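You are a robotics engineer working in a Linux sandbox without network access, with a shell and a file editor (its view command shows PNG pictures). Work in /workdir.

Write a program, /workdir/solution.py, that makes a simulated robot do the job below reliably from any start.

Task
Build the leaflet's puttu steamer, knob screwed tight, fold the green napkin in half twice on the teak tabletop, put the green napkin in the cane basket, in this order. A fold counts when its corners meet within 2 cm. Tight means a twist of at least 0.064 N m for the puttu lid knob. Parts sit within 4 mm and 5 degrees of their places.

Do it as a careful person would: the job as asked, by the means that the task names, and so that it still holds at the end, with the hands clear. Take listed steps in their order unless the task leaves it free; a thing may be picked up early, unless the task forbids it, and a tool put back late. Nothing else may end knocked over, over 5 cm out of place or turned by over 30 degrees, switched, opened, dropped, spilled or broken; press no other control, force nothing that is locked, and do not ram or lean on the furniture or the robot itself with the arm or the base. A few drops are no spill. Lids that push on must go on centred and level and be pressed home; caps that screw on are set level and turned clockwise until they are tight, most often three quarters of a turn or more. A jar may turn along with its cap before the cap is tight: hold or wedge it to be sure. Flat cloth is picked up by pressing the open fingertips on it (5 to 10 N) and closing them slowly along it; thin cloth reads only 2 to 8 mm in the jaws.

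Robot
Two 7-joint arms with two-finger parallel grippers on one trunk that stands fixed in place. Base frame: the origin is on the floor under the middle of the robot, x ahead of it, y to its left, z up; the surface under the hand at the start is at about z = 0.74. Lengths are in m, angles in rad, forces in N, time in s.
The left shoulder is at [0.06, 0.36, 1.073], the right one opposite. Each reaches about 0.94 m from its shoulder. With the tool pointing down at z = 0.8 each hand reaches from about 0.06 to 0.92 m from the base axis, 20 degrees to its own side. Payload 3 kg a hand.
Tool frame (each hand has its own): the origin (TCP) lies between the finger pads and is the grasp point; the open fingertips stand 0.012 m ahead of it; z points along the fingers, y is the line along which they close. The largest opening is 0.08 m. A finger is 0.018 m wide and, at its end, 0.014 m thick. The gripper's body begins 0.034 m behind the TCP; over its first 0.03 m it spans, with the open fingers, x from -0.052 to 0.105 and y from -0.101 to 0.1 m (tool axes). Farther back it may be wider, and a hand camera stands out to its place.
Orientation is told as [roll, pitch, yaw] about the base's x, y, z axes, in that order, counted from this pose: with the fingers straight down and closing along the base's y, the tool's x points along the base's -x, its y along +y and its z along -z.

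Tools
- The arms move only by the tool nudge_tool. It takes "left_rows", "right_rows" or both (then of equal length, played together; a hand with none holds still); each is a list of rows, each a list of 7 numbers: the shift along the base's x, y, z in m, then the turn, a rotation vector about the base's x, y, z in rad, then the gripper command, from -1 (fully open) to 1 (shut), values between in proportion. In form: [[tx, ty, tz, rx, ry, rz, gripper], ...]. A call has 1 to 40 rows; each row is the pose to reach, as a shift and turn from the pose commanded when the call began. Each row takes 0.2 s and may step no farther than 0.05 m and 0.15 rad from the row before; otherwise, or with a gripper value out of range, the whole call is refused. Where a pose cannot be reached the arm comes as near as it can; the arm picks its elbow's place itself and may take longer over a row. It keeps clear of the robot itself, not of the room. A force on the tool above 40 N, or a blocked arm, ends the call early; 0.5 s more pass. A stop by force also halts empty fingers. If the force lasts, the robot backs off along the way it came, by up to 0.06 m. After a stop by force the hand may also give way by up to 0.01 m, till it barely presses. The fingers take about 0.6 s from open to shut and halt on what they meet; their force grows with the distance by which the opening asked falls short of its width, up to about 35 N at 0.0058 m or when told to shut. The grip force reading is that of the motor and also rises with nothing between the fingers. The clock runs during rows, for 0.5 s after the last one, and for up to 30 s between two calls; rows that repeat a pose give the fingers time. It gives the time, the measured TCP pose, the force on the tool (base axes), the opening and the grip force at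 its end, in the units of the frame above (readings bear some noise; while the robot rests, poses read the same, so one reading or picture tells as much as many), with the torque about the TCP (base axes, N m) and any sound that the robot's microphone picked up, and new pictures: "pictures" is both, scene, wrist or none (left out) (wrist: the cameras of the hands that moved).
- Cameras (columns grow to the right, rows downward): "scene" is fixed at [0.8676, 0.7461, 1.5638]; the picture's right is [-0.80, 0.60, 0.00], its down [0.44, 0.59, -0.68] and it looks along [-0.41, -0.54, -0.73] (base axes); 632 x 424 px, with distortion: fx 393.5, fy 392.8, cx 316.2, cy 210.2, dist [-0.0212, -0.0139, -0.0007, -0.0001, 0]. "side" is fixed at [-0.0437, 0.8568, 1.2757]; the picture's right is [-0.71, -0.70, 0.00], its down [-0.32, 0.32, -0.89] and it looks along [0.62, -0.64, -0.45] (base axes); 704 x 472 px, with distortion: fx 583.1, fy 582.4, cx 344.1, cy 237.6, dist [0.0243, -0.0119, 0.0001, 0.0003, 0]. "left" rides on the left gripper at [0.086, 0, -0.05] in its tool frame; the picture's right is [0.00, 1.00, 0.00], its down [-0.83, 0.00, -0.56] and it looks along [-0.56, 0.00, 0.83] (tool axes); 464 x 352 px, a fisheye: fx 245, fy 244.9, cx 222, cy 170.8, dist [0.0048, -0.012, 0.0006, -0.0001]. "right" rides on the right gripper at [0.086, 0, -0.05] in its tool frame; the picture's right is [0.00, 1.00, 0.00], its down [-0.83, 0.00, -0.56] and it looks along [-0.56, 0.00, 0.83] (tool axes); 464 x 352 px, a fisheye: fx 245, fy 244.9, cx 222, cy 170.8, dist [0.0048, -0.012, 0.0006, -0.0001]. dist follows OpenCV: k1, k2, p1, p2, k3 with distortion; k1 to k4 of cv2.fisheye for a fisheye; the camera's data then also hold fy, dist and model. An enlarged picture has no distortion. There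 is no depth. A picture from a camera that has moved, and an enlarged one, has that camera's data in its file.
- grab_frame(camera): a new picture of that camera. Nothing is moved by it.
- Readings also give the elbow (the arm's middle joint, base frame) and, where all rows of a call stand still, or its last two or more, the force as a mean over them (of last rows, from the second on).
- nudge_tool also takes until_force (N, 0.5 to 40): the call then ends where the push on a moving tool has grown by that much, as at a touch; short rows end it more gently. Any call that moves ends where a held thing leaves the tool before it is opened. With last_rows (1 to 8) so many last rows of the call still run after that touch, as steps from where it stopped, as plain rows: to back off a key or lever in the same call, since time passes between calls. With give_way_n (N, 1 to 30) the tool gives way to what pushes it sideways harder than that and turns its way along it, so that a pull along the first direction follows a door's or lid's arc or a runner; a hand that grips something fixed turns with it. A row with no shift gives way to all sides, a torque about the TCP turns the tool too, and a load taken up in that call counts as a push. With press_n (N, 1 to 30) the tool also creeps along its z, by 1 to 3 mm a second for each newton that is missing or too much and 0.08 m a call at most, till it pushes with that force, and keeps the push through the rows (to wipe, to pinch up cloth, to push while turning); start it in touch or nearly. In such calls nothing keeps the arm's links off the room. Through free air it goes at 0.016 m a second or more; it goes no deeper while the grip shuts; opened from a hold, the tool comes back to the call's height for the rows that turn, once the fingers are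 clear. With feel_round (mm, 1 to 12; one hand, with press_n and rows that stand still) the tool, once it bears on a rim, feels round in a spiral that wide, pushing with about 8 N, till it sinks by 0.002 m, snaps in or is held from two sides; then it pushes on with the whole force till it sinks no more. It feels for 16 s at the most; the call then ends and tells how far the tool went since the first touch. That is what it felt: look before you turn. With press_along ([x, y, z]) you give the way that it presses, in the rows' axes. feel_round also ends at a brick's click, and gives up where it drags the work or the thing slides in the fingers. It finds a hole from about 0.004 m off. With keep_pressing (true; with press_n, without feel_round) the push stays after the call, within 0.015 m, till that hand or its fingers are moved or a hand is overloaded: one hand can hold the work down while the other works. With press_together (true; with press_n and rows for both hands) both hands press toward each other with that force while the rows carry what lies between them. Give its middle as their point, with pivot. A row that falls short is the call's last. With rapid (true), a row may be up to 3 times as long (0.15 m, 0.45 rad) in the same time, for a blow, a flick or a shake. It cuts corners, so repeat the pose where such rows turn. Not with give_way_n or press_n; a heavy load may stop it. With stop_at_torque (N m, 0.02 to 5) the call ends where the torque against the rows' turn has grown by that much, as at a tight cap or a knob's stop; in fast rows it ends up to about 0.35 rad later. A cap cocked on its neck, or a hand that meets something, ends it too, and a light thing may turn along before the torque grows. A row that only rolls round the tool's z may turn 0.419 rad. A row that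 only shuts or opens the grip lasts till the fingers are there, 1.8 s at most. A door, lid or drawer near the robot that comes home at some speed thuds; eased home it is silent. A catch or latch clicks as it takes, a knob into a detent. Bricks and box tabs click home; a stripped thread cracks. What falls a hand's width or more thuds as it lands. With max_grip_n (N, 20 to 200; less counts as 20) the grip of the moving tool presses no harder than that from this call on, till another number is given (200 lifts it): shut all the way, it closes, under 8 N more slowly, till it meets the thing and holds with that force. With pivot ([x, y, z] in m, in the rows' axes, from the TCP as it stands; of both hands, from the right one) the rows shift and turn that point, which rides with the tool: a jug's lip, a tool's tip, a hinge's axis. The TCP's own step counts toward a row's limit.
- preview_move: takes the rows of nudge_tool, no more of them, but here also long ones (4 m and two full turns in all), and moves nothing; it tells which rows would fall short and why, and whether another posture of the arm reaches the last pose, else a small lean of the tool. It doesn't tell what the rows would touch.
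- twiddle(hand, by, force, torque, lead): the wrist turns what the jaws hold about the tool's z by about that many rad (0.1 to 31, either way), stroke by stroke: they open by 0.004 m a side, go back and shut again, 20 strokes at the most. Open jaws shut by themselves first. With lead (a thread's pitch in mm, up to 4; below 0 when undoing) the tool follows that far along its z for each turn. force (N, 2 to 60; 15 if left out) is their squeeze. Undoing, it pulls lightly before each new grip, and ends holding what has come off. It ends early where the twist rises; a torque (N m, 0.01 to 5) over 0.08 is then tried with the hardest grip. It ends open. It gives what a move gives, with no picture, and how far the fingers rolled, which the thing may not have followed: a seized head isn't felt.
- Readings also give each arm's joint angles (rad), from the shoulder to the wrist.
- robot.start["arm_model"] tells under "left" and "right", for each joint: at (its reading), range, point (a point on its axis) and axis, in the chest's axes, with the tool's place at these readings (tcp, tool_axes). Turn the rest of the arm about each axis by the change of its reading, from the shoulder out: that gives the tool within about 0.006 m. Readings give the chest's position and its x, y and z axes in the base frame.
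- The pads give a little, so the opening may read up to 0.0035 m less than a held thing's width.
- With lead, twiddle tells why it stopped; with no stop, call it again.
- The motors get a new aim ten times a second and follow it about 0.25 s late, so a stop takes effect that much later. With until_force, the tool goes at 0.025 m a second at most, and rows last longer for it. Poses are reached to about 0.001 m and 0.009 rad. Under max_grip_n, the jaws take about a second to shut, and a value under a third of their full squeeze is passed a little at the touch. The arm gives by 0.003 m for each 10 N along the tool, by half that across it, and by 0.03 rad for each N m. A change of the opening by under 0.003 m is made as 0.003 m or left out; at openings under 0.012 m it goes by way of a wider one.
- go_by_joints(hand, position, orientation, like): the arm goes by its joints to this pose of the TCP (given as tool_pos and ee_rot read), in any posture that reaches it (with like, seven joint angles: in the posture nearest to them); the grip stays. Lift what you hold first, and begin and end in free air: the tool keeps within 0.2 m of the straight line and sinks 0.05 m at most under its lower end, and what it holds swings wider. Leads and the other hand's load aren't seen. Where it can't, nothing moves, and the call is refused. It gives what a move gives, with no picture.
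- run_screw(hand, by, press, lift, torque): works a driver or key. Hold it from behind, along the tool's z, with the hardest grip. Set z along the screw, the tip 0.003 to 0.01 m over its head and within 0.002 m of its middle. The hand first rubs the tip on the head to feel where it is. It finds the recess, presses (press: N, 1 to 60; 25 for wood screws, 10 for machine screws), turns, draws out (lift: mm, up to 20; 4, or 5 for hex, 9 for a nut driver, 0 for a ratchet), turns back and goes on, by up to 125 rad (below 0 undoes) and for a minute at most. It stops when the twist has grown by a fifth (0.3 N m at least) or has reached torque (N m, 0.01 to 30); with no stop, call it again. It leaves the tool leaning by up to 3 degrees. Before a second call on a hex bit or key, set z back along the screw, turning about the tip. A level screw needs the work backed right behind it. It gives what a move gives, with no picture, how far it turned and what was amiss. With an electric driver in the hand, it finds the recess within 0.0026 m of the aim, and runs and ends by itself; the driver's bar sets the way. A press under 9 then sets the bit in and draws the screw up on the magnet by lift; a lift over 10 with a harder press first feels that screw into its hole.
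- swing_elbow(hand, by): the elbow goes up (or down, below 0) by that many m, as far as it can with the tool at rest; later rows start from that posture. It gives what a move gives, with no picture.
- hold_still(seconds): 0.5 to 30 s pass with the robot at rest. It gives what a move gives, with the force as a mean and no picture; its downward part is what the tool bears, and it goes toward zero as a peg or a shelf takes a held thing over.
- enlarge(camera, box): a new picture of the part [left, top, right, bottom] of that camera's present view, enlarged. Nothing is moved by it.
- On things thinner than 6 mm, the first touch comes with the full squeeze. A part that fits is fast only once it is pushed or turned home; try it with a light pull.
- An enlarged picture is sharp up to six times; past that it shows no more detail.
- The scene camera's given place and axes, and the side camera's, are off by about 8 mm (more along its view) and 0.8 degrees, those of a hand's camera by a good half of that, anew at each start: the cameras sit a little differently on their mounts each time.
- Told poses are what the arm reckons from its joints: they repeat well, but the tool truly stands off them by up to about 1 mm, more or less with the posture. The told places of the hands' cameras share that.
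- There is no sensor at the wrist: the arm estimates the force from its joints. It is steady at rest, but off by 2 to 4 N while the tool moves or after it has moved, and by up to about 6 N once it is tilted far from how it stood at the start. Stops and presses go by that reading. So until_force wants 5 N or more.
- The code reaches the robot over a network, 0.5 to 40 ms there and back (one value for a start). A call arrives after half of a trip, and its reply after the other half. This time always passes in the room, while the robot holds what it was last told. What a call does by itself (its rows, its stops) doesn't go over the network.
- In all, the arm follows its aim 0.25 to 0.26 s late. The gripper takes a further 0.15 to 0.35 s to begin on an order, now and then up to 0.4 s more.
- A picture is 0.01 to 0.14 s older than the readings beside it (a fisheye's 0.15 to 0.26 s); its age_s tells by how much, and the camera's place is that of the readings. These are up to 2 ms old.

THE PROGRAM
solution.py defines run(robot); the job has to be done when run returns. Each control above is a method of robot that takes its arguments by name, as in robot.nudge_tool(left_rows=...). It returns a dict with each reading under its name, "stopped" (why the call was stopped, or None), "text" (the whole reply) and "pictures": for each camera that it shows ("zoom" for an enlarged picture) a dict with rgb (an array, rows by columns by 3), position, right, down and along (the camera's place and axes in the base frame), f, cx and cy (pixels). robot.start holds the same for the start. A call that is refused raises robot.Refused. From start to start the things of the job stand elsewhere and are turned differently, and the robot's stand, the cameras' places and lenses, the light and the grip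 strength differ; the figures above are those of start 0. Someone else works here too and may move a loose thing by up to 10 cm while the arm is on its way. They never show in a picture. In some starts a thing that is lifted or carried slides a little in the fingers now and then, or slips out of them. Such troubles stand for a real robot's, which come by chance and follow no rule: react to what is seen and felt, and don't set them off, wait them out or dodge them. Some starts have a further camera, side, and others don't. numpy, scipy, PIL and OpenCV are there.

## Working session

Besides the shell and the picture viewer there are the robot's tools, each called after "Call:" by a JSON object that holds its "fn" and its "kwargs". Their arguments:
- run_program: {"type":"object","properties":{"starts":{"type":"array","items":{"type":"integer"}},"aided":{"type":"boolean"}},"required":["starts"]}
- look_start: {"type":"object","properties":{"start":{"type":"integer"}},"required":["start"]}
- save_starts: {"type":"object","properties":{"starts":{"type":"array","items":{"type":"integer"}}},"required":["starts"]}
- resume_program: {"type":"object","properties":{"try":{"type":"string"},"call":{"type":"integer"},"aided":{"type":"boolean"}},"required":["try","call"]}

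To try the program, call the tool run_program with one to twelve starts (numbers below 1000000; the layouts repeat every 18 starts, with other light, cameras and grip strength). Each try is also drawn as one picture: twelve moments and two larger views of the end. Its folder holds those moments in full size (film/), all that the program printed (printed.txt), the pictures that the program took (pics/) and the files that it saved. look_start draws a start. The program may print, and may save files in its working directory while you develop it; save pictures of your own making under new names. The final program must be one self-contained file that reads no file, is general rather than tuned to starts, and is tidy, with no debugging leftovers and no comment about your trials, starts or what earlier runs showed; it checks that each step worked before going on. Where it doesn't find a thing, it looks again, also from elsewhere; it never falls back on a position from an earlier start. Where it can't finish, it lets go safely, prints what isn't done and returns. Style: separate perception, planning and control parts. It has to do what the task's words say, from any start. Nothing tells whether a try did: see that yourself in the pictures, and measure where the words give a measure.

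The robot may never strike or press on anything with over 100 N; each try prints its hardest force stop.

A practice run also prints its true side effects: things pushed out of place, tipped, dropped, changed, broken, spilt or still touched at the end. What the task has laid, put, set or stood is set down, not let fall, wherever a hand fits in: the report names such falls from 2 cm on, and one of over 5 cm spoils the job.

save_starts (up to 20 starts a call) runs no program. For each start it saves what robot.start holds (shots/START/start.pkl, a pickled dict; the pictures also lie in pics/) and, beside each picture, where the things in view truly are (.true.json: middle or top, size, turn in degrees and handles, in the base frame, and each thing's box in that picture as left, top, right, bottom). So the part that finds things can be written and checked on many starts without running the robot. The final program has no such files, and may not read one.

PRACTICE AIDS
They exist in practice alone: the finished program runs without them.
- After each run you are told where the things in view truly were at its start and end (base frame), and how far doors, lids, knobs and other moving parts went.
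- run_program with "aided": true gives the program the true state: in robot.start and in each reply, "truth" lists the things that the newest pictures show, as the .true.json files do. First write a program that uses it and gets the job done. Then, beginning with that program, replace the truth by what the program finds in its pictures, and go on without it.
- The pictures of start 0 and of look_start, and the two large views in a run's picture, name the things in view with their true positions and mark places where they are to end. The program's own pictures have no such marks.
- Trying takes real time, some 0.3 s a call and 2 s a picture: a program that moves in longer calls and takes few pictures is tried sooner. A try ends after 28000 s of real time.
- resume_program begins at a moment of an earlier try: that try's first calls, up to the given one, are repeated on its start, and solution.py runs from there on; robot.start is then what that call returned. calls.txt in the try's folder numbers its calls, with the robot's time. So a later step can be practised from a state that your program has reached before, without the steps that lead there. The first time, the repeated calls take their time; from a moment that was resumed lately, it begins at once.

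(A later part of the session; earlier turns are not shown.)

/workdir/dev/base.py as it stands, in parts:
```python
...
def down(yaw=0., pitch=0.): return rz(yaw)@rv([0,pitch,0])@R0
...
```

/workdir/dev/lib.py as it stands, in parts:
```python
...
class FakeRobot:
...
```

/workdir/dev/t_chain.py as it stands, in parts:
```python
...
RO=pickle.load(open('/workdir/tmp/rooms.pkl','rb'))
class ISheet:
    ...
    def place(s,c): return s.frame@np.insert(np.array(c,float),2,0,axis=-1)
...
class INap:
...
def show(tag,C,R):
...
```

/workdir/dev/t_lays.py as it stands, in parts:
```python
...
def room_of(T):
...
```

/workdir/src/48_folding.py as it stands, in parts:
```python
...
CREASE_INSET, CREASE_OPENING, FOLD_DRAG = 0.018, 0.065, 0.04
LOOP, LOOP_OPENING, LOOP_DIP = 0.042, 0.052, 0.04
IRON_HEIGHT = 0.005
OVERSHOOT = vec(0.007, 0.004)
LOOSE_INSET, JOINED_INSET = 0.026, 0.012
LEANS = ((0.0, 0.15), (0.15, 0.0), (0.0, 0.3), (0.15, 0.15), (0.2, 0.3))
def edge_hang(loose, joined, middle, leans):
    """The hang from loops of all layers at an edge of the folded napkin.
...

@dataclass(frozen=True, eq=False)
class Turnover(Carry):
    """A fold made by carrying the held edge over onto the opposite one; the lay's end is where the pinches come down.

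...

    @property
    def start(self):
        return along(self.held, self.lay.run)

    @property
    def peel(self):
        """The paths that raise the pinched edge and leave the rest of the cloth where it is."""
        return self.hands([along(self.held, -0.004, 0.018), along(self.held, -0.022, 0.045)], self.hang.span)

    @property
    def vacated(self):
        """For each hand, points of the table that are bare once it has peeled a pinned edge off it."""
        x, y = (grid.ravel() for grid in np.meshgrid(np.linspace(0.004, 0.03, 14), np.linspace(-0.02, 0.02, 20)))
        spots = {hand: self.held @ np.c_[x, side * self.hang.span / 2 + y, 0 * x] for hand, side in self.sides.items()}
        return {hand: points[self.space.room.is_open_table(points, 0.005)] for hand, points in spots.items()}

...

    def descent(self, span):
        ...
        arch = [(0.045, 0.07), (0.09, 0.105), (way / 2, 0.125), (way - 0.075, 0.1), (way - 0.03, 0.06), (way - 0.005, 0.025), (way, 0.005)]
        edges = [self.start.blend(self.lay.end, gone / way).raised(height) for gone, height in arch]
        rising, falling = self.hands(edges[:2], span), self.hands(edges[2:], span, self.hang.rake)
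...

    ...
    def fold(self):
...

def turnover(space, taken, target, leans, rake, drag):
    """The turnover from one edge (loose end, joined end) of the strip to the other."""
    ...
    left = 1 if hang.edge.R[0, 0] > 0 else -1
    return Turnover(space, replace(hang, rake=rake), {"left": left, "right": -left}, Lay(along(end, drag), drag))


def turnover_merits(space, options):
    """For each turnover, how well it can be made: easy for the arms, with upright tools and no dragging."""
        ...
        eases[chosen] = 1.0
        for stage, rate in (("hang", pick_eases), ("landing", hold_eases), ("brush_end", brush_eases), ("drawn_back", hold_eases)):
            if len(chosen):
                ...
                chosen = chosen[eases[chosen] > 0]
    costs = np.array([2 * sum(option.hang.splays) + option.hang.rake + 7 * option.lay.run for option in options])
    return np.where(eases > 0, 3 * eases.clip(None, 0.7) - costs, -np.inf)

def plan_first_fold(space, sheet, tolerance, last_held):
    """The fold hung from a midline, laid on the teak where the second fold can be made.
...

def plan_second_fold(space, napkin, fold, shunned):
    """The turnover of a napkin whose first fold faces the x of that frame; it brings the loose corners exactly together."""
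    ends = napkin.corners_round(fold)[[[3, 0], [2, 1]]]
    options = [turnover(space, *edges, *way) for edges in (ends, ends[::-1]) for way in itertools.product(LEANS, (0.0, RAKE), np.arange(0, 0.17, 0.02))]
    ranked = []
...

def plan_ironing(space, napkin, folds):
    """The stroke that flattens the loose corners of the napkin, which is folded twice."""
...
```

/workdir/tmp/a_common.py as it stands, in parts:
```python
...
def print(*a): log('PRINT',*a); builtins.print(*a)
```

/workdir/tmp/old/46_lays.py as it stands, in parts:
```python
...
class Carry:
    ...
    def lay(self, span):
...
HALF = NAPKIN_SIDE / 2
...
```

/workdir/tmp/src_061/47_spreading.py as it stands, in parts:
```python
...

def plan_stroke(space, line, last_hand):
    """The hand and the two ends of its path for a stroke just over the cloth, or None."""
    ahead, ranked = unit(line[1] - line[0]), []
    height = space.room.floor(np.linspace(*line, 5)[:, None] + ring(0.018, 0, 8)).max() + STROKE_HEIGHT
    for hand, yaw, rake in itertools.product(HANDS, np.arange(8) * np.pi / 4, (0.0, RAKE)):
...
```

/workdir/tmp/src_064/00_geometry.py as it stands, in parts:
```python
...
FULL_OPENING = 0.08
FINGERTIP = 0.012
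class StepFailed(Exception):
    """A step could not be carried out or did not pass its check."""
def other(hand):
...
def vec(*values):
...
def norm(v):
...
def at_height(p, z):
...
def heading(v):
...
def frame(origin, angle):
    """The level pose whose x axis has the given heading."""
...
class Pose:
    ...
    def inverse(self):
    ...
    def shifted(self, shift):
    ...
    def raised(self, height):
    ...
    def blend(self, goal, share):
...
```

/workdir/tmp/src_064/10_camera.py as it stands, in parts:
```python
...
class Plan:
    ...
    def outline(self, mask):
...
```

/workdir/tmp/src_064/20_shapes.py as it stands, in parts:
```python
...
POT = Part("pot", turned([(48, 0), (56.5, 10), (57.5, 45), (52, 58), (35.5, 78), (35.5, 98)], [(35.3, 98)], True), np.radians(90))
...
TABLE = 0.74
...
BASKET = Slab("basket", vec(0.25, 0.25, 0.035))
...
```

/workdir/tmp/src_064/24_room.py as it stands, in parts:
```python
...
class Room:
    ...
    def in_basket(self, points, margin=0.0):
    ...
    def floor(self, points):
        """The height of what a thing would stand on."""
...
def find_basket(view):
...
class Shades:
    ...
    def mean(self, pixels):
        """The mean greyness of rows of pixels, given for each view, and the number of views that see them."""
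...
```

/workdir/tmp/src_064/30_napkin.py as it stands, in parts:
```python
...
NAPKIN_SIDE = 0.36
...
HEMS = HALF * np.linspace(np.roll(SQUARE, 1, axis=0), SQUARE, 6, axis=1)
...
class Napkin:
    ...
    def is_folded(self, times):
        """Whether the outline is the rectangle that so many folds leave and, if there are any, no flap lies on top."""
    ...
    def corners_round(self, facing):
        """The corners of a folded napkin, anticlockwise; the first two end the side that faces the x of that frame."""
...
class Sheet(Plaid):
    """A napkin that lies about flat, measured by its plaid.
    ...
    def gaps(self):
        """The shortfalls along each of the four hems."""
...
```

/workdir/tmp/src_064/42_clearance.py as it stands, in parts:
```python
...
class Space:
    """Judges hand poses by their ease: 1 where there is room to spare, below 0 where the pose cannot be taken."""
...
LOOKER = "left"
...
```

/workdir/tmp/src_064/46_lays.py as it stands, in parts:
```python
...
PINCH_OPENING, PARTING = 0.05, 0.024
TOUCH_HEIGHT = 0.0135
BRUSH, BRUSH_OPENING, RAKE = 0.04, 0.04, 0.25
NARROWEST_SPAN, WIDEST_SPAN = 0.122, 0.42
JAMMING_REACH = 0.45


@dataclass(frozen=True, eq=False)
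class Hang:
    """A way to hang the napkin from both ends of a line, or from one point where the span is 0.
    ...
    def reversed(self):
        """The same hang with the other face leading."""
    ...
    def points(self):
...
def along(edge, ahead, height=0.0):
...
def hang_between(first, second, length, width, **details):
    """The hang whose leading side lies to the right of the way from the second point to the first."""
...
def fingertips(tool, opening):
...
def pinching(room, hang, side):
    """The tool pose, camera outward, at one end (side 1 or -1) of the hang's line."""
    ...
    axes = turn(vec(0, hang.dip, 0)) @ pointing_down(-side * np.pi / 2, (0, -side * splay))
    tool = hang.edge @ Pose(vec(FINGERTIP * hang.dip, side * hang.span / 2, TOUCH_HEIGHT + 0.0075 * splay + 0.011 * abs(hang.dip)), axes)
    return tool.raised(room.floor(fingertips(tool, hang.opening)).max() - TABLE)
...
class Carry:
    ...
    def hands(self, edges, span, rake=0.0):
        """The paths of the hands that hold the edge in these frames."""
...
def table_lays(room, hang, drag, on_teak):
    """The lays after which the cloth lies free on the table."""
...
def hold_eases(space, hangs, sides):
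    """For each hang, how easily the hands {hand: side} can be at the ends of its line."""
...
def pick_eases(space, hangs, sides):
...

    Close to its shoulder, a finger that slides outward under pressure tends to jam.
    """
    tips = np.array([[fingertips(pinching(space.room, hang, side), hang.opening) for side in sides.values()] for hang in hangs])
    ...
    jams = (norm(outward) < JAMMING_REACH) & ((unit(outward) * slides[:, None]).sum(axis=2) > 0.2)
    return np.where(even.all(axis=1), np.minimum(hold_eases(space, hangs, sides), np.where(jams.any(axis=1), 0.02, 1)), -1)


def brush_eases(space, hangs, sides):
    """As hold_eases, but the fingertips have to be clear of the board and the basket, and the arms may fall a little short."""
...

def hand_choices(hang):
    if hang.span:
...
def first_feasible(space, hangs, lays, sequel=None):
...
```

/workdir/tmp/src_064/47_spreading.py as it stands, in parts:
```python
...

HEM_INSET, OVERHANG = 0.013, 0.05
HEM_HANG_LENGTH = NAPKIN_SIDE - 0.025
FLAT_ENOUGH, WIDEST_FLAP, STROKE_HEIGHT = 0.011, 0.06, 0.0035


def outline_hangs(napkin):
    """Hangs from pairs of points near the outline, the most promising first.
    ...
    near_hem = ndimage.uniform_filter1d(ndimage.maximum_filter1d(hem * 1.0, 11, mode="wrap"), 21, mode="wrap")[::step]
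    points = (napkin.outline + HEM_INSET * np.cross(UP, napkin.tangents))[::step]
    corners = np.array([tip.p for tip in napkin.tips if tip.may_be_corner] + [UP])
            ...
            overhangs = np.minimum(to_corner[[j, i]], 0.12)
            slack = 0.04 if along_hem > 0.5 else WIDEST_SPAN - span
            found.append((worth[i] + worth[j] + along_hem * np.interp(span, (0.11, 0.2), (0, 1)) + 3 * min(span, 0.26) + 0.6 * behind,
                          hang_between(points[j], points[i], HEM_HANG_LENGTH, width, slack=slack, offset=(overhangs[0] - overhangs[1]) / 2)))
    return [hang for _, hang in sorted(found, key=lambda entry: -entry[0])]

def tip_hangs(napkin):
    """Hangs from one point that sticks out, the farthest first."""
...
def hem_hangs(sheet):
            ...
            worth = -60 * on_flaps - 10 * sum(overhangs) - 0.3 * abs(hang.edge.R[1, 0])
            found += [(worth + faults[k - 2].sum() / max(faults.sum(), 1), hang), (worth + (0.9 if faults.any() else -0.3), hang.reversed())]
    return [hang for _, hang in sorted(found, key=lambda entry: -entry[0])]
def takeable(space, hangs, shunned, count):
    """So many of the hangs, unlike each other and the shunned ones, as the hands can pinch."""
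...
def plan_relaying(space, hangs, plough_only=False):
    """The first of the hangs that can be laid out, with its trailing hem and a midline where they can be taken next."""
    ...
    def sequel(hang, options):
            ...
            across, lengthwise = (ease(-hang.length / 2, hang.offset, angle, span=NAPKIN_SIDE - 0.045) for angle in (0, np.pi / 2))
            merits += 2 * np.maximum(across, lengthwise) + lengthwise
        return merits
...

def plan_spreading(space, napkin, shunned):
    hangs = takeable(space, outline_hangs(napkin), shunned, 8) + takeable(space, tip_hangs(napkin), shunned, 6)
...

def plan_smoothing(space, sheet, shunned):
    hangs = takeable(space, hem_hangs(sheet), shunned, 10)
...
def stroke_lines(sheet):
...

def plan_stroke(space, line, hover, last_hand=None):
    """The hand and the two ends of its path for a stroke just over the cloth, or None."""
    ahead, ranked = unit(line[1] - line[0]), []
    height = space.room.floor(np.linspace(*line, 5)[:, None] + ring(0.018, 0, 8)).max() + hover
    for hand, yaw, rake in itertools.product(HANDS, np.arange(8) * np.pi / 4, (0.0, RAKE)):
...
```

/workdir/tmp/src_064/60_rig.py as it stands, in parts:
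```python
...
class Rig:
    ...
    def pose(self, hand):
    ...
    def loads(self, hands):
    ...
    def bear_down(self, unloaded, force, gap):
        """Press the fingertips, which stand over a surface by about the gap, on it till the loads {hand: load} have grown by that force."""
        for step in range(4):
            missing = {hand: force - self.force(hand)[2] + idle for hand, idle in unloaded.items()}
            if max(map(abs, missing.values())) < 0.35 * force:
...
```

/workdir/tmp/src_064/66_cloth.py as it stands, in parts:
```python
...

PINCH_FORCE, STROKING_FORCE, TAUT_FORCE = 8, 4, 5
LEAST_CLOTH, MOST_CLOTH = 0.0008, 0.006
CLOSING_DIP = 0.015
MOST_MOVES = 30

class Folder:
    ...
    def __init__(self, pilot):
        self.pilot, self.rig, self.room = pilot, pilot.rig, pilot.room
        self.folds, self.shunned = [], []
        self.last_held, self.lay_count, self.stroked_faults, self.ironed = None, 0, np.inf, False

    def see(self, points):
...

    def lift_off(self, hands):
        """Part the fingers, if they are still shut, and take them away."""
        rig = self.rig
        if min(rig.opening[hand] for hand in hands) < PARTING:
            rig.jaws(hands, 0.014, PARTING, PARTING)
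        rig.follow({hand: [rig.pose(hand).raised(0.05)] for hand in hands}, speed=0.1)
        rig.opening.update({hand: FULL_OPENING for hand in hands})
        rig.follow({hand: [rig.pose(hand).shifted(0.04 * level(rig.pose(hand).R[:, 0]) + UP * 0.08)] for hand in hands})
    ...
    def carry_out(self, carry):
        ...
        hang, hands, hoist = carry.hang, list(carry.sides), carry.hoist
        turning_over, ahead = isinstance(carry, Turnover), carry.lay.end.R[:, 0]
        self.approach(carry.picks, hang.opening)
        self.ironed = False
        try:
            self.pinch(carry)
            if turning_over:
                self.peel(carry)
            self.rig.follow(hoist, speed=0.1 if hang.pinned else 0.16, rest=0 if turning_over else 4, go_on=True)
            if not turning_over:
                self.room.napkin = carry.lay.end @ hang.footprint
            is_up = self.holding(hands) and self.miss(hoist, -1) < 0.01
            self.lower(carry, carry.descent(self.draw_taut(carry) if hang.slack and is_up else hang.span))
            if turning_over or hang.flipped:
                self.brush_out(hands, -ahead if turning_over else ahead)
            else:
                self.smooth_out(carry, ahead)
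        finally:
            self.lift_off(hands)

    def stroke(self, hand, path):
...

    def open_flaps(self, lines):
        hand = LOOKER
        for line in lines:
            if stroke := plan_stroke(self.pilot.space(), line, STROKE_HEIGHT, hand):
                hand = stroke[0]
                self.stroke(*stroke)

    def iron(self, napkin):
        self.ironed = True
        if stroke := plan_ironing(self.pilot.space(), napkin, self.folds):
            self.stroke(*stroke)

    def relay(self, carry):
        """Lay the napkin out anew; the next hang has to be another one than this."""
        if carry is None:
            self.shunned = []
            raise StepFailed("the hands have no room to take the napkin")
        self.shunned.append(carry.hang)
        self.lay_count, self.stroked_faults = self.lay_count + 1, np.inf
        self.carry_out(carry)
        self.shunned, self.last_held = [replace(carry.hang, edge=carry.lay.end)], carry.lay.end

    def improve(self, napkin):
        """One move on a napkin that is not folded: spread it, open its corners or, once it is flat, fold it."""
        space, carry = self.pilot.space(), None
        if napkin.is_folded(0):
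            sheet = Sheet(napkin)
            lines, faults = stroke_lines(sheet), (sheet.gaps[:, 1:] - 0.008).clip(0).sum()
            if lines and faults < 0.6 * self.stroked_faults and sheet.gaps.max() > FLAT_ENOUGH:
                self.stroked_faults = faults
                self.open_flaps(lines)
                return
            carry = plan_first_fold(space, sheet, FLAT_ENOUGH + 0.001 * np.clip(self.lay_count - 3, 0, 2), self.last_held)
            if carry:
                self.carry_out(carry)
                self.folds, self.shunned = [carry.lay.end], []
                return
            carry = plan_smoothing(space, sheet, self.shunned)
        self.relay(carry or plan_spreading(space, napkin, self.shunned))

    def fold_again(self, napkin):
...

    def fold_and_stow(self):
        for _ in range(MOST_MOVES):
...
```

```bash
cd /workdir; cat > tmp/ed65.py <<'EOF'
import re
def sub(f,a,b):
    s=open(f).read(); assert s.count(a)==1,(f,a,s.count(a)); open(f,'w').write(s.replace(a,b))
def between(f,a,b,new):
    s=open(f).read(); i=s.index(a); j=s.index(b,i) if b else len(s); open(f,'w').write(s[:i]+new+s[j:])
L='src/46_lays.py'
sub(L,"JAMMING_REACH = 0.45\n","JAMMING_REACH = 0.45\nPRESS_OPENING, PRESS_DIP = 0.012, 0.035\n")
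sub(L,'''@dataclass(frozen=True, eq=False)
class Lay:''','''def pressing(hang, beyond):
    """The hangs of the hands before and after they open: one finger holds the cloth down, the other strokes it out backward, so far beyond the line."""
    sweep = FULL_OPENING - PRESS_OPENING
    start = replace(hang, edge=along(hang.edge, sweep + 0.02 - beyond), opening=PRESS_OPENING, dip=PRESS_DIP)
    return start, replace(start, edge=along(start.edge, -sweep / 2), opening=FULL_OPENING)


@dataclass(frozen=True, eq=False)
class Lay:''')
sub(L,'''    Close to its shoulder, a finger that slides outward under pressure tends to jam.
''','''    Close to its shoulder, a finger that slides under pressure tends to jam, above all if it slides outward.
''')
sub(L,'''    return np.where(even.all(axis=1), np.minimum(hold_eases(space, hangs, sides), np.where(jams.any(axis=1), 0.02, 1)), -1)
''','''    sliding = np.where(jams, 0.02, np.interp(norm(outward), (0.4, 0.48), (0.16, 1))).min(axis=1)
    return np.where(even.all(axis=1), np.minimum(hold_eases(space, hangs, sides), sliding), -1)
''')
between(L,'def brush_eases','def hand_choices','''def stroke_eases(space, hangs, sides):
    """As hold_eases, but the fingertips have to be clear of the board and of the basket's rim."""
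    tips = np.array([[fingertips(pinching(space.room, hang, side), hang.opening) for side in sides.values()] for hang in hangs])
    return np.where(np.ptp(space.room.floor(tips), axis=(1, 2)) == 0, hold_eases(space, hangs, sides) + 0.1, -1)


''')
S='src/47_spreading.py'
sub(S,"HEM_INSET, OVERHANG = 0.013, 0.05\n","HEM_INSET, OVERHANG = 0.013, 0.05\nSKIM_INSET, SKIM_OPENING = 0.038, 0.042\n")
sub(S,"def outline_hangs(napkin):","def outline_hangs(napkin, inset, **details):")
sub(S,"(napkin.outline + HEM_INSET * np.cross","(napkin.outline + inset * np.cross")
sub(S,'''            slack = 0.04 if along_hem > 0.5 else WIDEST_SPAN - span
            found.append((worth[i] + worth[j] + along_hem * np.interp(span, (0.11, 0.2), (0, 1)) + 3 * min(span, 0.26) + 0.6 * behind,
                          hang_between(points[j], points[i], HEM_HANG_LENGTH, width, slack=slack, offset=(overhangs[0] - overhangs[1]) / 2)))
''','''            hang = hang_between(points[j], points[i], HEM_HANG_LENGTH + HEM_INSET - inset, width, offset=(overhangs[0] - overhangs[1]) / 2,
                                slack=0.04 if along_hem > 0.5 else WIDEST_SPAN - span, **details)
            found.append((worth[i] + worth[j] + along_hem * np.interp(span, (0.11, 0.2), (0, 1)) + 3 * min(span, 0.26) + 0.6 * behind, hang))
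''')
sub(S,"(worth + (0.9 if faults.any() else -0.3), hang.reversed())","(worth + 0.9, hang.reversed())")
sub(S,"merits += 2 * np.maximum(across, lengthwise) + lengthwise","merits += 2 * across + lengthwise")
between(S,"def plan_spreading","def plan_smoothing",'''def plan_spreading(space, napkin, shunned, skimming):
    """A carry that spreads the napkin further; skimming, the fingers take only the top layer."""
    hangs = outline_hangs(napkin, SKIM_INSET, opening=SKIM_OPENING, dip=0.0) if skimming else outline_hangs(napkin, HEM_INSET)
    hangs = takeable(space, hangs, shunned, 8) + takeable(space, tip_hangs(napkin), shunned, 6)
    return plan_relaying(space, [way for hang in hangs for way in (hang, hang.reversed())[::-1 if hang.is_hem else 1]])


''')
F='src/48_folding.py'
sub(F,"IRON_HEIGHT = 0.005\nOVERSHOOT = vec(0.007, 0.004)","OVERSHOOT = vec(0.005, 0.001)")
between(F,"        edges = [self.start.blend(self.lay.end, gone / way)","    @property\n    def drawn_back",'''        return self.hands([self.start.blend(self.lay.end, gone / way).raised(height) for gone, height in arch], span)

''')
between(F,"    @property\n    def landing","    @property\n    def fold",'''    @property
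    def landing(self):
        return replace(self.hang, edge=self.lay.end, opening=0.0)

    @property
    def pressings(self):
        """The strokes that unroll the loops once they have been put down."""
        return [pressing(self.landing, beyond) for beyond in (LOOP - 0.026, LOOP + 0.004)]

    @property
    def pressed(self):
        return self.pressings[-1][1]

''')
sub(F,"def turnover(space, taken, target, leans, rake, drag):","def turnover(space, taken, target, leans, drag):")
sub(F,"Turnover(space, replace(hang, rake=rake), {","Turnover(space, hang, {")
sub(F,'("brush_end", brush_eases)','("pressed", stroke_eases)')
sub(F," + option.hang.rake + 7"," + 7")
between(F,"def plan_first_fold","def plan_second_fold",'''def plan_first_fold(space, sheet, tolerance, lips, strict):
    """The fold hung from a midline, laid on the teak where the second fold can be made.

    The hem that lands underneath has to be flat and should have none of the lips, points where the cloth
    has been bent upward, or it would be tucked in.
    """
    def sequel(least, _, lays):
        best = np.full(len(lays), -np.inf)
        edges = np.array([[(0.024 - HALF, way * HALF, 0), (0.02, way * HALF, 0)] for way in (1, -1)])
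        for drag, (taken, target), leans in itertools.product((0.0, 0.04, 0.08, 0.12), (edges, edges[::-1]), LEANS[:3]):
            if best.max() < 1.6 - 6 * drag or not drag:
                best = np.maximum(best, turnover_merits(space, [turnover(space, lay.end @ taken, lay.end @ target, leans, drag) for lay in lays]))
        return np.where(best > least, best, -np.inf)

    def lays(hang):
        return [lay for lay in table_lays(space.room, hang, FOLD_DRAG, True) if abs(lay.end.R[1, 0]) > 0.85]

    ranked = []
    for k, (start, end) in enumerate(HEMS[:, [0, -1]]):
        under, over = sheet.gaps[k].max(), sheet.gaps[k - 2].max()
        lip_count = sum(norm(sheet.place(HEMS[k]) - lip).min() < 0.06 for lip in lips)
        if under < tolerance and over < tolerance + 0.004 and sheet.gaps.max() < tolerance + 0.012 and not (strict and lip_count):
            hang = hang_between(*sheet.place(np.outer((0.5, -0.5), end - start)), HALF + FINGERTIP - CREASE_OPENING / 2, NAPKIN_SIDE,
                                opening=CREASE_OPENING, dip=0.0)
            ranked.append((under + 0.5 * over + 0.008 * lip_count, replace(hang, span=hang.span - 2 * CREASE_INSET)))
    hangs = [hang for _, hang in sorted(ranked, key=lambda entry: entry[0])]
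    return first_feasible(space, hangs, lays, functools.partial(sequel, 0.3)) or first_feasible(space, hangs, lays, functools.partial(sequel, -2))


def skew(napkin, fold):
    """How much nearer to the first fold one loose corner lies than the other."""
    return np.ptp(napkin.corners_round(fold)[2:] @ fold.R[:, 0])


''')
sub(F,"itertools.product(LEANS, (0.0, RAKE), np.arange(0, 0.17, 0.02))","itertools.product(LEANS, np.arange(0, 0.17, 0.02))")
between(F,"def plan_ironing",None,'''def loose_first(corners, folds):
    """The corners of the folded napkin, those away from its first fold first."""
    return sorted(corners, key=lambda corner: corner @ folds[0].R[:, 0])


def plan_ironing(space, napkin, folds):
    """The strokes, each a hang and its hand {hand: side}, that flatten the loose corners of the folded napkin."""
    strokes = []
    for corner in loose_first(napkin.corners_round(folds[-1])[2:], folds)[:3 - len(folds)]:
        inward = heading(folds[-1].R @ (np.sign((napkin.middle - corner) @ folds[-1].R) * (1, 1, 0)))
        ranked = []
        for angle, beyond, splay in itertools.product((0.0, -0.3, 0.3, -0.6, 0.6), (0.002, -0.006), (0.0, -0.2, 0.2)):
            stroke = pressing(Hang(frame(corner, inward + angle), 0.0, 0.0, 0.0, splays=(splay, splay)), beyond)
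            ranked += [(min(ease, 0.5) - 0.5 * abs(angle) - abs(splay) + 20 * beyond + 0.1 * (LOOKER in sides), stroke[0], sides)
                       for sides in hand_choices(stroke[0]) if (ease := stroke_eases(space, stroke, sides).min()) > 0.1]
        if ranked:
            strokes.append(max(ranked, key=lambda entry: entry[0])[1:])
    return strokes


class Stowing(Lay):
    """A lay that lets the lower edge down outside the basket and draws it in over the rim, so that its layers trail flat."""

    def edges(self, length):
        stops = [(-0.02, length + 0.05), (-0.015, length + 0.012), (0.04, length - 0.005), (0.085, length - 0.04), (0.115, 0.085), (self.run - 0.02, 0.05)]
        return [along(self.end, x - self.run, z - TOUCH_HEIGHT) for x, z in [*stops, (self.run, 0.032), (self.run, TOUCH_HEIGHT + 0.004)]]


def plan_stowing(space, napkin, folds):
    """The carry that takes the napkin by loops at its second fold, away from the loose corners, and lays it squarely in the basket."""
    lays = [Stowing(space.room.basket @ frame(np.zeros(3), quarter * np.pi / 2 + angle) @ frame(vec(0.05, side, 0), 0), 0.05 + BASKET.size[0] / 2,
                    -5 * abs(angle) - 20 * abs(side))
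            for quarter, angle, side in itertools.product(range(4), (-0.16, -0.08, 0, 0.08, 0.16), (-0.008, 0, 0.008))]
    edge = loose_first(napkin.corners_round(folds[1])[:2], folds)
    return first_feasible(space, [edge_hang(*edge, napkin.middle, leans) for leans in LEANS], lambda _: lays)


''')
sub('src/60_rig.py',"for step in range(4):\n            missing","for step in range(7):\n            missing")
C='src/66_cloth.py'
sub(C,"PINCH_FORCE, STROKING_FORCE, TAUT_FORCE = 8, 4, 5","PINCH_FORCE, STROKING_FORCE, HOLDING_FORCE, TAUT_FORCE = 8, 4, 5, 5")
sub(C,"MOST_MOVES = 30","MOST_SKEW = 0.009\nMOST_MOVES, FUSSY_LAYS, FUSSY_FOLDS = 30, 5, 2")
sub(C,'''        self.folds, self.shunned = [], []
        self.last_held, self.lay_count, self.stroked_faults, self.ironed = None, 0, np.inf, False
''','''        self.folds, self.shunned, self.lips = [], [], []
        self.lay_count, self.fold_count, self.stroked_faults, self.last_share = 0, 0, np.inf, 0.0
''')
sub(C,'''    def lift_off(self, hands):
        """Part the fingers, if they are still shut, and take them away."""
        rig = self.rig
        if min(rig.opening[hand] for hand in hands) < PARTING:
            rig.jaws(hands, 0.014, PARTING, PARTING)
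        rig.follow({hand: [rig.pose(hand).raised(0.05)] for hand in hands}, speed=0.1)
        rig.opening''','''    def press_out(self, hang, sides):
        """Hold the cloth down with one finger of each hand, which stays in place, and stroke it out backward with the other."""
        rig, poses = self.rig, {hand: pinching(self.room, hang, side) for hand, side in sides.items()}
        rig.opening.update({hand: PRESS_OPENING for hand in sides})
        rig.follow({hand: [pose.raised(0.035)] for hand, pose in poses.items()}, rest=2)
        rig.glide({hand: [pose.raised(0.007)] for hand, pose in poses.items()}, within=0.002, lever=0.16, speed=0.06)
        rig.bear_down(rig.loads(sides), HOLDING_FORCE, 0.002)
        openings, steps = np.r_[np.linspace(PRESS_OPENING, FULL_OPENING, 10), FULL_OPENING, FULL_OPENING], {}
        for hand in sides:
            start = rig.pose(hand)
            way = -start.R[:, 1] * np.sign(start.R[:, 1] @ hang.edge.R[:, 0])
            steps[hand] = [(start.shifted(way * (reached - PRESS_OPENING) / 2), asked) for reached, asked in itertools.pairwise(openings)]
        rig.play(steps, go_on=True)
        self.let_go(sides)

    def let_go(self, hands):
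        """Part the fingers, if they are still shut, and raise them off the cloth."""
        rig = self.rig
        if min(rig.opening[hand] for hand in hands) < PARTING:
            rig.jaws(hands, 0.014, PARTING, PARTING)
        rig.follow({hand: [rig.pose(hand).raised(0.045)] for hand in hands}, speed=0.1)

    def withdraw(self, hands):
        rig = self.rig
        if min(rig.pose(hand).p[2] for hand in hands) < TABLE + 0.05 or min(rig.opening[hand] for hand in hands) < PARTING:
            self.let_go(hands)
        rig.opening''')
sub(C,'''        turning_over, ahead = isinstance(carry, Turnover), carry.lay.end.R[:, 0]
        self.approach(carry.picks, hang.opening)
        self.ironed = False
''','''        turning_over, ahead = isinstance(carry, Turnover), carry.lay.end.R[:, 0]
        self.approach(carry.picks, hang.opening)
''')
sub(C,'''            if turning_over or hang.flipped:
                self.brush_out(hands, -ahead if turning_over else ahead)
            else:
                self.smooth_out(carry, ahead)
        finally:
            self.lift_off(hands)
''','''            if turning_over:
                self.let_go(hands)
                for start, _ in carry.pressings:
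                    self.press_out(start, carry.sides)
            elif hang.flipped:
                self.brush_out(hands, ahead)
            else:
                self.smooth_out(carry, ahead)
        finally:
            self.withdraw(hands)
''')
between(C,"    def open_flaps","    def fold_and_stow",'''    def open_flaps(self, lines):
        hand = LOOKER
        for line in lines:
            if stroke := plan_stroke(self.pilot.space(), line, hand):
                hand = stroke[0]
                self.lips.append(line[1])
                self.stroke(*stroke)

    def iron(self, napkin):
        for hang, sides in plan_ironing(self.pilot.space(), napkin, self.folds):
            self.approach({hand: pinching(self.room, hang, side) for hand, side in sides.items()}, PRESS_OPENING)
            try:
                self.press_out(hang, sides)
            finally:
                self.withdraw(sides)

    def relay(self, carry):
        """Lay the napkin out anew; the next hang has to be another one than this."""
        if carry is None:
            self.shunned = []
            raise StepFailed("the hands have no room to take the napkin")
        hang, end = carry.hang, carry.lay.end
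        self.shunned.append(hang)
        self.lay_count, self.stroked_faults = self.lay_count + 1, np.inf
        self.carry_out(carry)
        self.shunned, self.lips = [replace(hang, edge=end)], [end @ vec(0.03, hang.offset + way * hang.width / 2, 0) for way in (1, -1)]

    def improve(self, napkin):
        """One move on a napkin that is not folded: spread it, open its corners or, once it is flat, fold it."""
        space, carry = self.pilot.space(), None
        skimming = napkin.share < min(0.7, self.last_share + 0.03)
        self.last_share = 0.0 if skimming else napkin.share
        if napkin.is_folded(0):
            sheet = Sheet(napkin)
            lines, faults = stroke_lines(sheet), (sheet.gaps[:, 1:] - 0.008).clip(0).sum()
            if lines and faults < 0.6 * self.stroked_faults and sheet.gaps.max() > FLAT_ENOUGH:
                self.stroked_faults = faults
                self.open_flaps(lines)
                return
            carry = plan_first_fold(space, sheet, FLAT_ENOUGH + 0.001 * np.clip(self.lay_count - 3, 0, 2), self.lips, self.lay_count < FUSSY_LAYS)
            if carry:
                self.fold_once(carry)
                return
            carry = plan_smoothing(space, sheet, self.shunned)
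        self.relay(carry or plan_spreading(space, napkin, self.shunned, skimming))

    def fold_once(self, carry):
        self.carry_out(carry)
        napkin, self.shunned, self.fold_count = self.look(), [], self.fold_count + 1
        if not napkin.is_folded(1) or (self.fold_count <= FUSSY_FOLDS and skew(napkin, carry.lay.end) > MOST_SKEW):
            raise StepFailed("the corners of the first fold do not meet")
        self.folds = [carry.lay.end]
        self.iron(napkin)

    def fold_again(self, napkin):
        carry = plan_second_fold(self.pilot.space(), napkin, self.folds[0], self.shunned)
        if carry is None:
            self.folds = []
            raise StepFailed("the hands have no room for the second fold")
        self.shunned.append(carry.hang)
        self.carry_out(carry)
        self.folds, self.shunned = [*self.folds, carry.fold], []
        self.iron_if_folded()

    def iron_if_folded(self):
        napkin = self.look()
        if napkin.is_folded(len(self.folds)):
            self.iron(napkin)

    def stow(self, napkin):
        carry = plan_stowing(self.pilot.space(), napkin, self.folds)
        if carry is None:
            self.folds = []
            raise StepFailed("the hands have no room to put the napkin in the basket")
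        self.carry_out(carry)
        self.folds = [carry.lay.end @ carry.hang.edge.inverse() @ fold for fold in self.folds]
        self.iron_if_folded()

    def advance(self):
        """Look at the napkin and make the next move; tells whether it lies folded in the basket."""
        napkin = self.look()
        while self.folds and not napkin.is_folded(len(self.folds)):
            print(f"Fold {len(self.folds)} is not neat and has to be made again.")
            self.folds.pop()
        if len(self.folds) == 2:
            self.find_basket()
            if self.room.in_basket(napkin.outline).all():
                return True
        (self.improve, self.fold_again, self.stow)[len(self.folds)](napkin)
        return False

''')
sub(S,"def plan_stroke(space, line, hover, last_hand=None):","def plan_stroke(space, line, last_hand):")
sub(S,".max() + hover",".max() + STROKE_HEIGHT")
EOF
python tmp/ed65.py; cat dev/t_chain.py; sed -n 1,80p src/24_room.py
```

```text
# ideal planning chain per layout
exec(open('/workdir/dev/t_lays.py').read().split("if __name__")[0])
def rooms():
    out={}
    for f in sorted(glob.glob('/workdir/runs/04[2-9]_start*/')+glob.glob('/workdir/runs/03[9]_start*/')):
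        k=int(f.split('start')[1][:-1])%18
        for g in sorted(glob.glob(f+'*.vw'))[::-1]:
            if k in out: break
            T=pickle.load(open(g,'rb'))['truth']
            if all(n in T for n in('teak tabletopT','yellow prep board','cane basket','puttu steamer leaflet','puttu pot')): out[k]=T
    return out
if not os.path.exists('/workdir/tmp/rooms.pkl'): pickle.dump(rooms(),open('/workdir/tmp/rooms.pkl','wb'))
RO=pickle.load(open('/workdir/tmp/rooms.pkl','rb'))
class ISheet:
    def __init__(s,f,faults=(0,0,0,0)): s.frame=f; s.faults=np.array(faults,bool)
    def place(s,c): return s.frame@np.insert(np.array(c,float),2,0,axis=-1)
    def shortfall(s,c): return np.zeros(len(c))+.003
class INap:
    def __init__(s,end,l,w):
        t=np.linspace(0,1,40,endpoint=False)[:,None]; c=np.array([(.02,-w/2,0),(.02,w/2,0),(.02-l,w/2,0),(.02-l,-w/2,0)])
        s.outline=end@np.concatenate([c[i]+t*(c[(i+1)%4]-c[i]) for i in range(4)])
    corners_round=Napkin.corners_round
D=lambda q:np.degrees(heading(q.R[:,0]))
def show(tag,C,R):
    if C is None: return tag+' NONE'
    return '%s %.0f>%.0f(%.2f,%.2f)%s m%.1f e%.1f'%(tag,D(C.hang.edge),D(C.lay.end),C.lay.end.p[0]-R.front,C.lay.end.p[1],'P'*C.lay.plough,C.lay.merit,pick_eases(C.space,[C.hang],C.sides)[0])
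def after_hem(C): return ISheet(C.lay.end@frame(vec(.013-HALF,0,0),0),(1,1,0,0))
def one(k):
    T=RO[k]; R=room_of(T); arms=Rig(FakeRobot(0)).arms; R.parts={}; site=building_site(Space(arms,R)) if 0 else None
    R.parts={POT:Pose(at_height(R.board.p+vec(.0,.25,0),TABLE),np.eye(3))}; S=Space(arms,R)
    lane=(R.basket.p[1]+R.board.p[1])/2; out=['%2d X0 %.3f lane %.2f w %.2f:'%(k,R.front,lane,R.board.p[1]-R.basket.p[1]-.255)]
    h=hang_between(vec(R.front+.12,lane-.125,0),vec(R.front+.12,lane+.125,0),HEM_HANG_LENGTH,NAPKIN_SIDE)
    C=plan_relaying(S,[h]); out.append(show('hem',C,R))
    for n in range(2):
        if C is None: break
        sh=after_hem(C); t=time.time(); F=plan_first_fold(S,sh); line=['\n     '+show('f1',F,R)+' %.0fs'%(time.time()-t)]
        if F:
            t=time.time(); F2=plan_second_fold(S,INap(F.lay.end,HALF-.005,NAPKIN_SIDE),F.lay.end,[]); line.append(show('f2',F2,R)+(' sp%.1f dr%.2f %.0fs'%(F2.hang.splay,F2.lay.run,time.time()-t) if F2 else ''))
            if F2:
                St=plan_stowing(S,INap(along(F2.fold,-.02),HALF+.003,HALF-.005),F2.fold); line.append(show('st',St,R)+(' sp%.1f %s'%(St.hang.splay,list(St.sides)) if St else ''))
        C=plan_smoothing(S,sh,[replace(C.hang,edge=C.lay.end)]); line.append('|| '+show('hem',C,R)); out+=line
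    return ' '.join(out)
if __name__=='__main__':
    import multiprocessing as mp
    ks=[int(a) for a in sys.argv[1:]] or sorted(RO)
    for r in mp.Pool(2).imap(one,ks): print(r,flush=True)
# ---------------------------------------------------------------------------
# Perception: the table and what stands on it
# ---------------------------------------------------------------------------

@dataclass
class Room:
    """The table's front edge (x), its ends (y), and where the things on it are. Walls rise at its back and its right end."""
    front: float = 0.24
    ends: tuple = (-0.56, 1.0)
    board: Pose = None
    basket: Pose = None
    leaflet: Pose = None
    napkin: np.ndarray = field(default_factory=lambda: np.empty((0, 3)))
    parts: dict = field(default_factory=dict)

    def on_board(self, points, margin=0.0):
        return np.zeros(points.shape[:-1], bool) if self.board is None else BOARD.covers(self.board.inverse() @ points, margin)

    def in_basket(self, points, margin=0.0):
        return np.zeros(points.shape[:-1], bool) if self.basket is None else BASKET.covers(self.basket.inverse() @ points, margin)

    def floor(self, points):
        """The height of what a thing would stand on."""
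        return TABLE + BOARD.size[2] * self.on_board(points) + BASKET_FLOOR * self.in_basket(points)

    def near_board_edge(self, point, distance):
        return bool(self.on_board(point, distance) and not self.on_board(point, -distance))

    def rise(self, point):
        return point[2] - self.floor(point)

    def to_walls(self, points):
        """The distance to the nearest of the walls and the shelf."""
        x, y, z = np.moveaxis(points, -1, 0)
        return np.min([self.front + TABLE_DEPTH - x, y - self.ends[0], np.maximum(self.front + SHELF_SETBACK - x, SHELF_UNDERSIDE - z)], axis=0)

    def leaflet_points(self):
        x, y = (grid.ravel() for grid in np.meshgrid(np.linspace(0, 1, 45), np.linspace(-0.5, 0.5, 36)))
        return self.leaflet @ np.c_[LEAFLET_DEPTH * x, LEAFLET_WIDTH * y, LEAFLET_HEIGHT * (1 - np.abs(2 * x - 1))]

    def obstacles(self, without=()):
        """Points on everything that stands up from the table."""
        clouds = [pose @ part.surface for part, pose in self.parts.items() if part not in without] + [np.empty((0, 3))]
        if self.basket is not None:
            clouds.append(self.basket @ subdivided(BASKET.corners, 0.006)[0])
        if self.leaflet is not None:
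            clouds.append(self.leaflet_points())
        return np.concatenate(clouds)

    def is_open_table(self, points, margin=0.0):
        """Whether the points lie over the table and before the leaflet."""
        inside = (points[..., 0] > self.front + margin) & (points[..., 1] > self.ends[0] + margin) & (points[..., 1] < self.ends[1] - margin)
        if self.leaflet is None:
            return inside
        local = self.leaflet.inverse() @ points
        return inside & ((local[..., 0] < -margin) | (np.abs(local[..., 1]) > LEAFLET_WIDTH / 2 + margin))


def colour_cast(view):
    """How far the camera shows the teak, which fills most of the picture, off its true colour."""
    colours = view.raw_colours[(view.hidden == 0) & (view.raw_colours[..., WARMTH] > LEAST_WARMTH)]
    return (np.median(colours, axis=0) - TEAK) * (0, 1, 1)


def whole_table(view, height=TABLE):
    return Plan(view, (0.1, -1.0), (1.1, 1.1), height, 0.002)


def find_slab(slab, view, least, most):
    """The pose of the board or the basket: the patch of warm colour with a yellowness between least and most."""
    plan = whole_table(view, TABLE + slab.size[2])
    yellowness = cv2.GaussianBlur(plan.yellowness, (0, 0), 1.5)
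    mask = plan.seen & (plan.warmth > LEAST_WARMTH) & (least < yellowness) & (yellowness < most)
    mask = largest_patch(plan.morph(plan.morph(mask, cv2.MORPH_OPEN, 0.014), cv2.MORPH_CLOSE, 0.02))
    if mask.sum() * plan.step ** 2 < 0.35 * slab.size[0] * slab.size[1]:
        raise StepFailed(f"the {slab.name} is not in sight")
    pose = bounding_rectangle(plan.outline(mask))[0]
    return fit({slab: Pose(at_height(pose.p, TABLE), pose.R)}, [view], (0.03, 0.02, 0.012, 0.008, 0.005))[slab]
```

```bash
cd /workdir; python - <<'EOF'
exec(open('tmp/ed65.py').read().split("L='src")[0])
sub('src/46_lays.py',"0.0075 * splay","0.0075 * abs(splay)")
sub('src/48_folding.py',"Hang(frame(corner, inward + angle)","Hang(frame(at_height(corner, TABLE), inward + angle)")
sub('src/48_folding.py',"stroke_eases(space, stroke, sides)","stroke_eases(space, stroke[::-1], sides)")
sub('src/66_cloth.py',"pose.raised(0.007)","pose.raised(0.006)")
EOF
cat > dev/t_chain4.py <<'EOF'
exec(open('/workdir/dev/t_chain.py').read().split("def one(k)")[0])
ISheet.gaps=property(lambda s:np.full((4,6),.004)+np.array([0,s.faults[0]*.02,0,0])[:,None])
ISheet.shortfall=lambda s,c:np.zeros(np.shape(c)[:-1])+.003
def nap(end,l,w):
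    N=INap(end,l,w); N.middle=N.outline.mean(0); return N
def irons(S,N,folds): return ' i'+''.join(list(sd)[0][0]+('%.1f'%h.splays[0] if h.splays[0] else '') for h,sd in plan_ironing(S,N,folds))
def one(k):
    T=RO[k]; R=room_of(T); arms=Rig(FakeRobot(0)).arms
    R.parts={POT:Pose(at_height(R.board.p+vec(.0,.25,0),TABLE),np.eye(3))}; S=Space(arms,R)
    lane=(R.basket.p[1]+R.board.p[1])/2; out=['%2d %.3f'%(k,R.front)]
    h=hang_between(vec(R.front+.12,lane-.125,0),vec(R.front+.12,lane+.125,0),HEM_HANG_LENGTH,NAPKIN_SIDE)
    C=plan_relaying(S,[h.reversed()],True) or plan_relaying(S,[h.reversed()]) or plan_relaying(S,[h]); out.append(show('hem',C,R)+(' fl' if C and C.hang.flipped else ''))
    if C is None: return ' '.join(out)
    lips=[C.lay.end@vec(.03,w*.18,0) for w in (1,-1)]
    sh=ISheet(C.lay.end@frame(vec(-.145,0,0),0)); t=time.time(); F=plan_first_fold(S,sh,.011,lips,True); out+=[show('| f1',F,R)+' %.0fs'%(time.time()-t)]
    if F:
        N=nap(F.lay.end,HALF-.002,NAPKIN_SIDE); out.append(irons(S,N,[F.lay.end]))
        F2=plan_second_fold(S,N,F.lay.end,[]); out.append(show('| f2',F2,R)+(' %s dr%.2f'%(F2.hang.splays,F2.lay.run) if F2 else ''))
        if F2:
            folds=[F.lay.end,F2.fold]; N=nap(along(F2.fold,-.02),HALF,HALF-.002); out.append(irons(S,N,folds))
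            St=plan_stowing(S,N,folds); out.append(show('| st',St,R)+(' %s'%(St.hang.splays,) if St else ''))
            if St:
                M=St.lay.end@St.hang.edge.inverse(); out.append(irons(S,nap(along(St.lay.end,.022),HALF,HALF),[M@f for f in folds]))
    return ' '.join(out)
if __name__=='__main__':
    import multiprocessing as mp
    for r in mp.Pool(2).imap(one,[int(a) for a in sys.argv[1:]] or sorted(RO)): print(r,flush=True)
EOF
time python dev/t_chain4.py
```

```text
 0 0.295 hem 0>0(0.45,0.02)P m0.6 e0.3 fl | f1 -180>-112(0.25,-0.06) m-0.0 e0.9 6s  ill | f2 -22>-22(0.14,0.06) m0.0 e1.0 (0.15, 0.0) dr0.00  il | st -22>-16(0.24,-0.32) m-1.0 e1.0 (0.15, 0.0)  il
 1 0.345 hem 0>0(0.37,0.20)P m1.0 e0.2 fl | f1 -180>90(0.22,0.26) m-0.0 e0.9 10s  ill | f2 180>180(0.36,0.19) m0.0 e0.0 (0.15, 0.0) dr0.00  il | st -180>108(0.15,-0.12) m-0.4 e1.0 (0.15, 0.0)  il
 2 0.345 hem 0>-8(0.42,0.06)P m0.0 e0.5 fl | f1 173>-98(0.21,-0.06) m-0.0 e0.9 6s  ill | f2 -8>-8(0.08,0.02) m0.0 e0.7 (0.15, 0.0) dr0.00  il | st -8>-11(0.26,-0.25) m-0.2 e0.2 (0.0, 0.15)  il
 3 0.295 hem 0>0(0.46,0.07)P m1.0 e0.2 fl | f1 -180>-105(0.26,-0.05) m-0.0 e0.9 7s  ill | f2 -15>-15(0.14,0.05) m0.0 e0.9 (0.15, 0.0) dr0.00  il | st -15>6(0.28,-0.28) m0.0 e0.8 (0.15, 0.0)  il
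 4 0.245 hem 0>-8(0.39,0.05)P m0.7 e0.2 fl | f1 173>-120(0.27,0.00) m-0.0 e0.9 7s  ill | f2 -30>-30(0.18,0.13) m0.0 e0.9 (0.0, 0.15) dr0.00  il | st -30>4(0.22,-0.26) m-1.0 e0.9 (0.15, 0.15)  il
 5 0.395 hem 0>-83(0.24,0.06) m-1.4 e0.8 fl | f1 98>98(0.21,0.26) m-0.0 e1.0 18s  ill | f2 -172>-172(0.30,0.21) m0.0 e0.0 (0.15, 0.0) dr0.06  il | st -172>163(0.21,-0.12) m0.0 e0.4 (0.0, 0.15)  ir
 6 0.295 hem 0>0(0.37,0.04)P m-0.1 e0.3 fl | f1 -180>-112(0.25,-0.06) m-0.0 e0.9 4s  ill | f2 -22>-22(0.14,0.06) m0.0 e1.0 (0.15, 0.0) dr0.00  il | st NONE
 7 0.345 hem 0>0(0.36,0.25)P m-0.4 e0.2 fl | f1 NONE 8s
 8 0.345 hem 0>0(0.39,0.15)P m0.7 e0.3 fl | f1 -180>82(0.23,0.21) m-0.1 e0.9 4s  ill | f2 -7>-8(0.08,0.17) m0.0 e0.9 (0.0, 0.15) dr0.00  il | st -8>4(0.22,-0.17) m0.0 e1.0 (0.0, 0.15)  il
 9 0.345 hem 0>0(0.42,0.08)P m0.6 e0.4 fl | f1 -180>-98(0.21,-0.00) m-0.0 e0.9 5s  ill | f2 -8>-8(0.08,0.08) m0.0 e0.8 (0.15, 0.0) dr0.00  il | st -8>2(0.24,-0.24) m0.0 e0.8 (0.15, 0.0)  il
10 0.295 hem 0>-15(0.40,0.16)P m0.9 e0.2 fl | f1 165>82(0.23,0.25) m-0.0 e0.9 5s  ill | f2 -8>-8(0.08,0.20) m0.0 e1.0 (0.0, 0.15) dr0.00  il | st -8>-8(0.20,-0.14) m0.0 e0.8 (0.0, 0.15)  il
11 0.345 hem 0>7(0.37,0.25)P m-0.2 e0.3 fl | f1 -172>90(0.22,0.27) m-0.0 e0.9 8s  ill | f2 180>180(0.36,0.20) m0.0 e0.0 (0.15, 0.0) dr0.00  il | st -180>172(0.16,-0.12) m-0.8 e1.0 (0.15, 0.0)  il
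12 0.245 hem 0>0(0.42,0.05)P m1.0 e0.2 fl | f1 -180>-120(0.29,0.02) m-0.0 e0.9 6s  ill | f2 -30>-30(0.19,0.14) m0.0 e1.0 (0.0, 0.15) dr0.00  il | st -30>-5(0.24,-0.33) m-0.4 e1.0 (0.15, 0.15)  il
13 0.295 hem 0>-15(0.40,0.06)P m0.4 e0.2 fl | f1 165>-112(0.26,-0.03) m-0.0 e0.9 5s  ill | f2 -23>-22(0.16,0.08) m0.0 e0.9 (0.15, 0.0) dr0.00  il | st -22>-13(0.22,-0.23) m0.0 e0.8 (0.15, 0.0)  il
14 0.345 hem 0>0(0.36,0.21)P m0.7 e0.2 fl | f1 -180>82(0.23,0.25) m-0.0 e0.9 4s  ill | f2 -7>-8(0.08,0.21) m0.0 e0.6 (0.0, 0.3) dr0.00  il | st -8>1(0.30,-0.15) m0.0 e1.0 (0.0, 0.15)  il
15 0.245 hem 0>0(0.42,0.20)P m-0.1 e0.2 fl | f1 -180>-105(0.21,0.09) m-0.0 e0.8 5s  ill | f2 -15>-15(0.09,0.19) m0.0 e1.0 (0.0, 0.15) dr0.00  il | st -15>-58(0.22,-0.20) m0.0 e0.6 (0.15, 0.0)  il
16 0.295 hem 0>0(0.37,0.08)P m1.0 e0.2 fl | f1 -180>-105(0.23,0.03) m-0.0 e0.9 5s  ill | f2 -15>-15(0.11,0.13) m0.0 e0.8 (0.0, 0.15) dr0.00  il | st -15>3(0.26,-0.26) m0.0 e1.0 (0.15, 0.0)  il
17 0.245 hem 0>-8(0.43,0.11)P m1.0 e0.2 fl | f1 173>-120(0.30,0.00) m-0.0 e0.9 5s  ill | f2 -30>-30(0.21,0.13) m0.0 e0.9 (0.0, 0.15) dr0.00  il | st NONE
real	2m50.775s
user	5m27.575s
sys	0m1.490s
```

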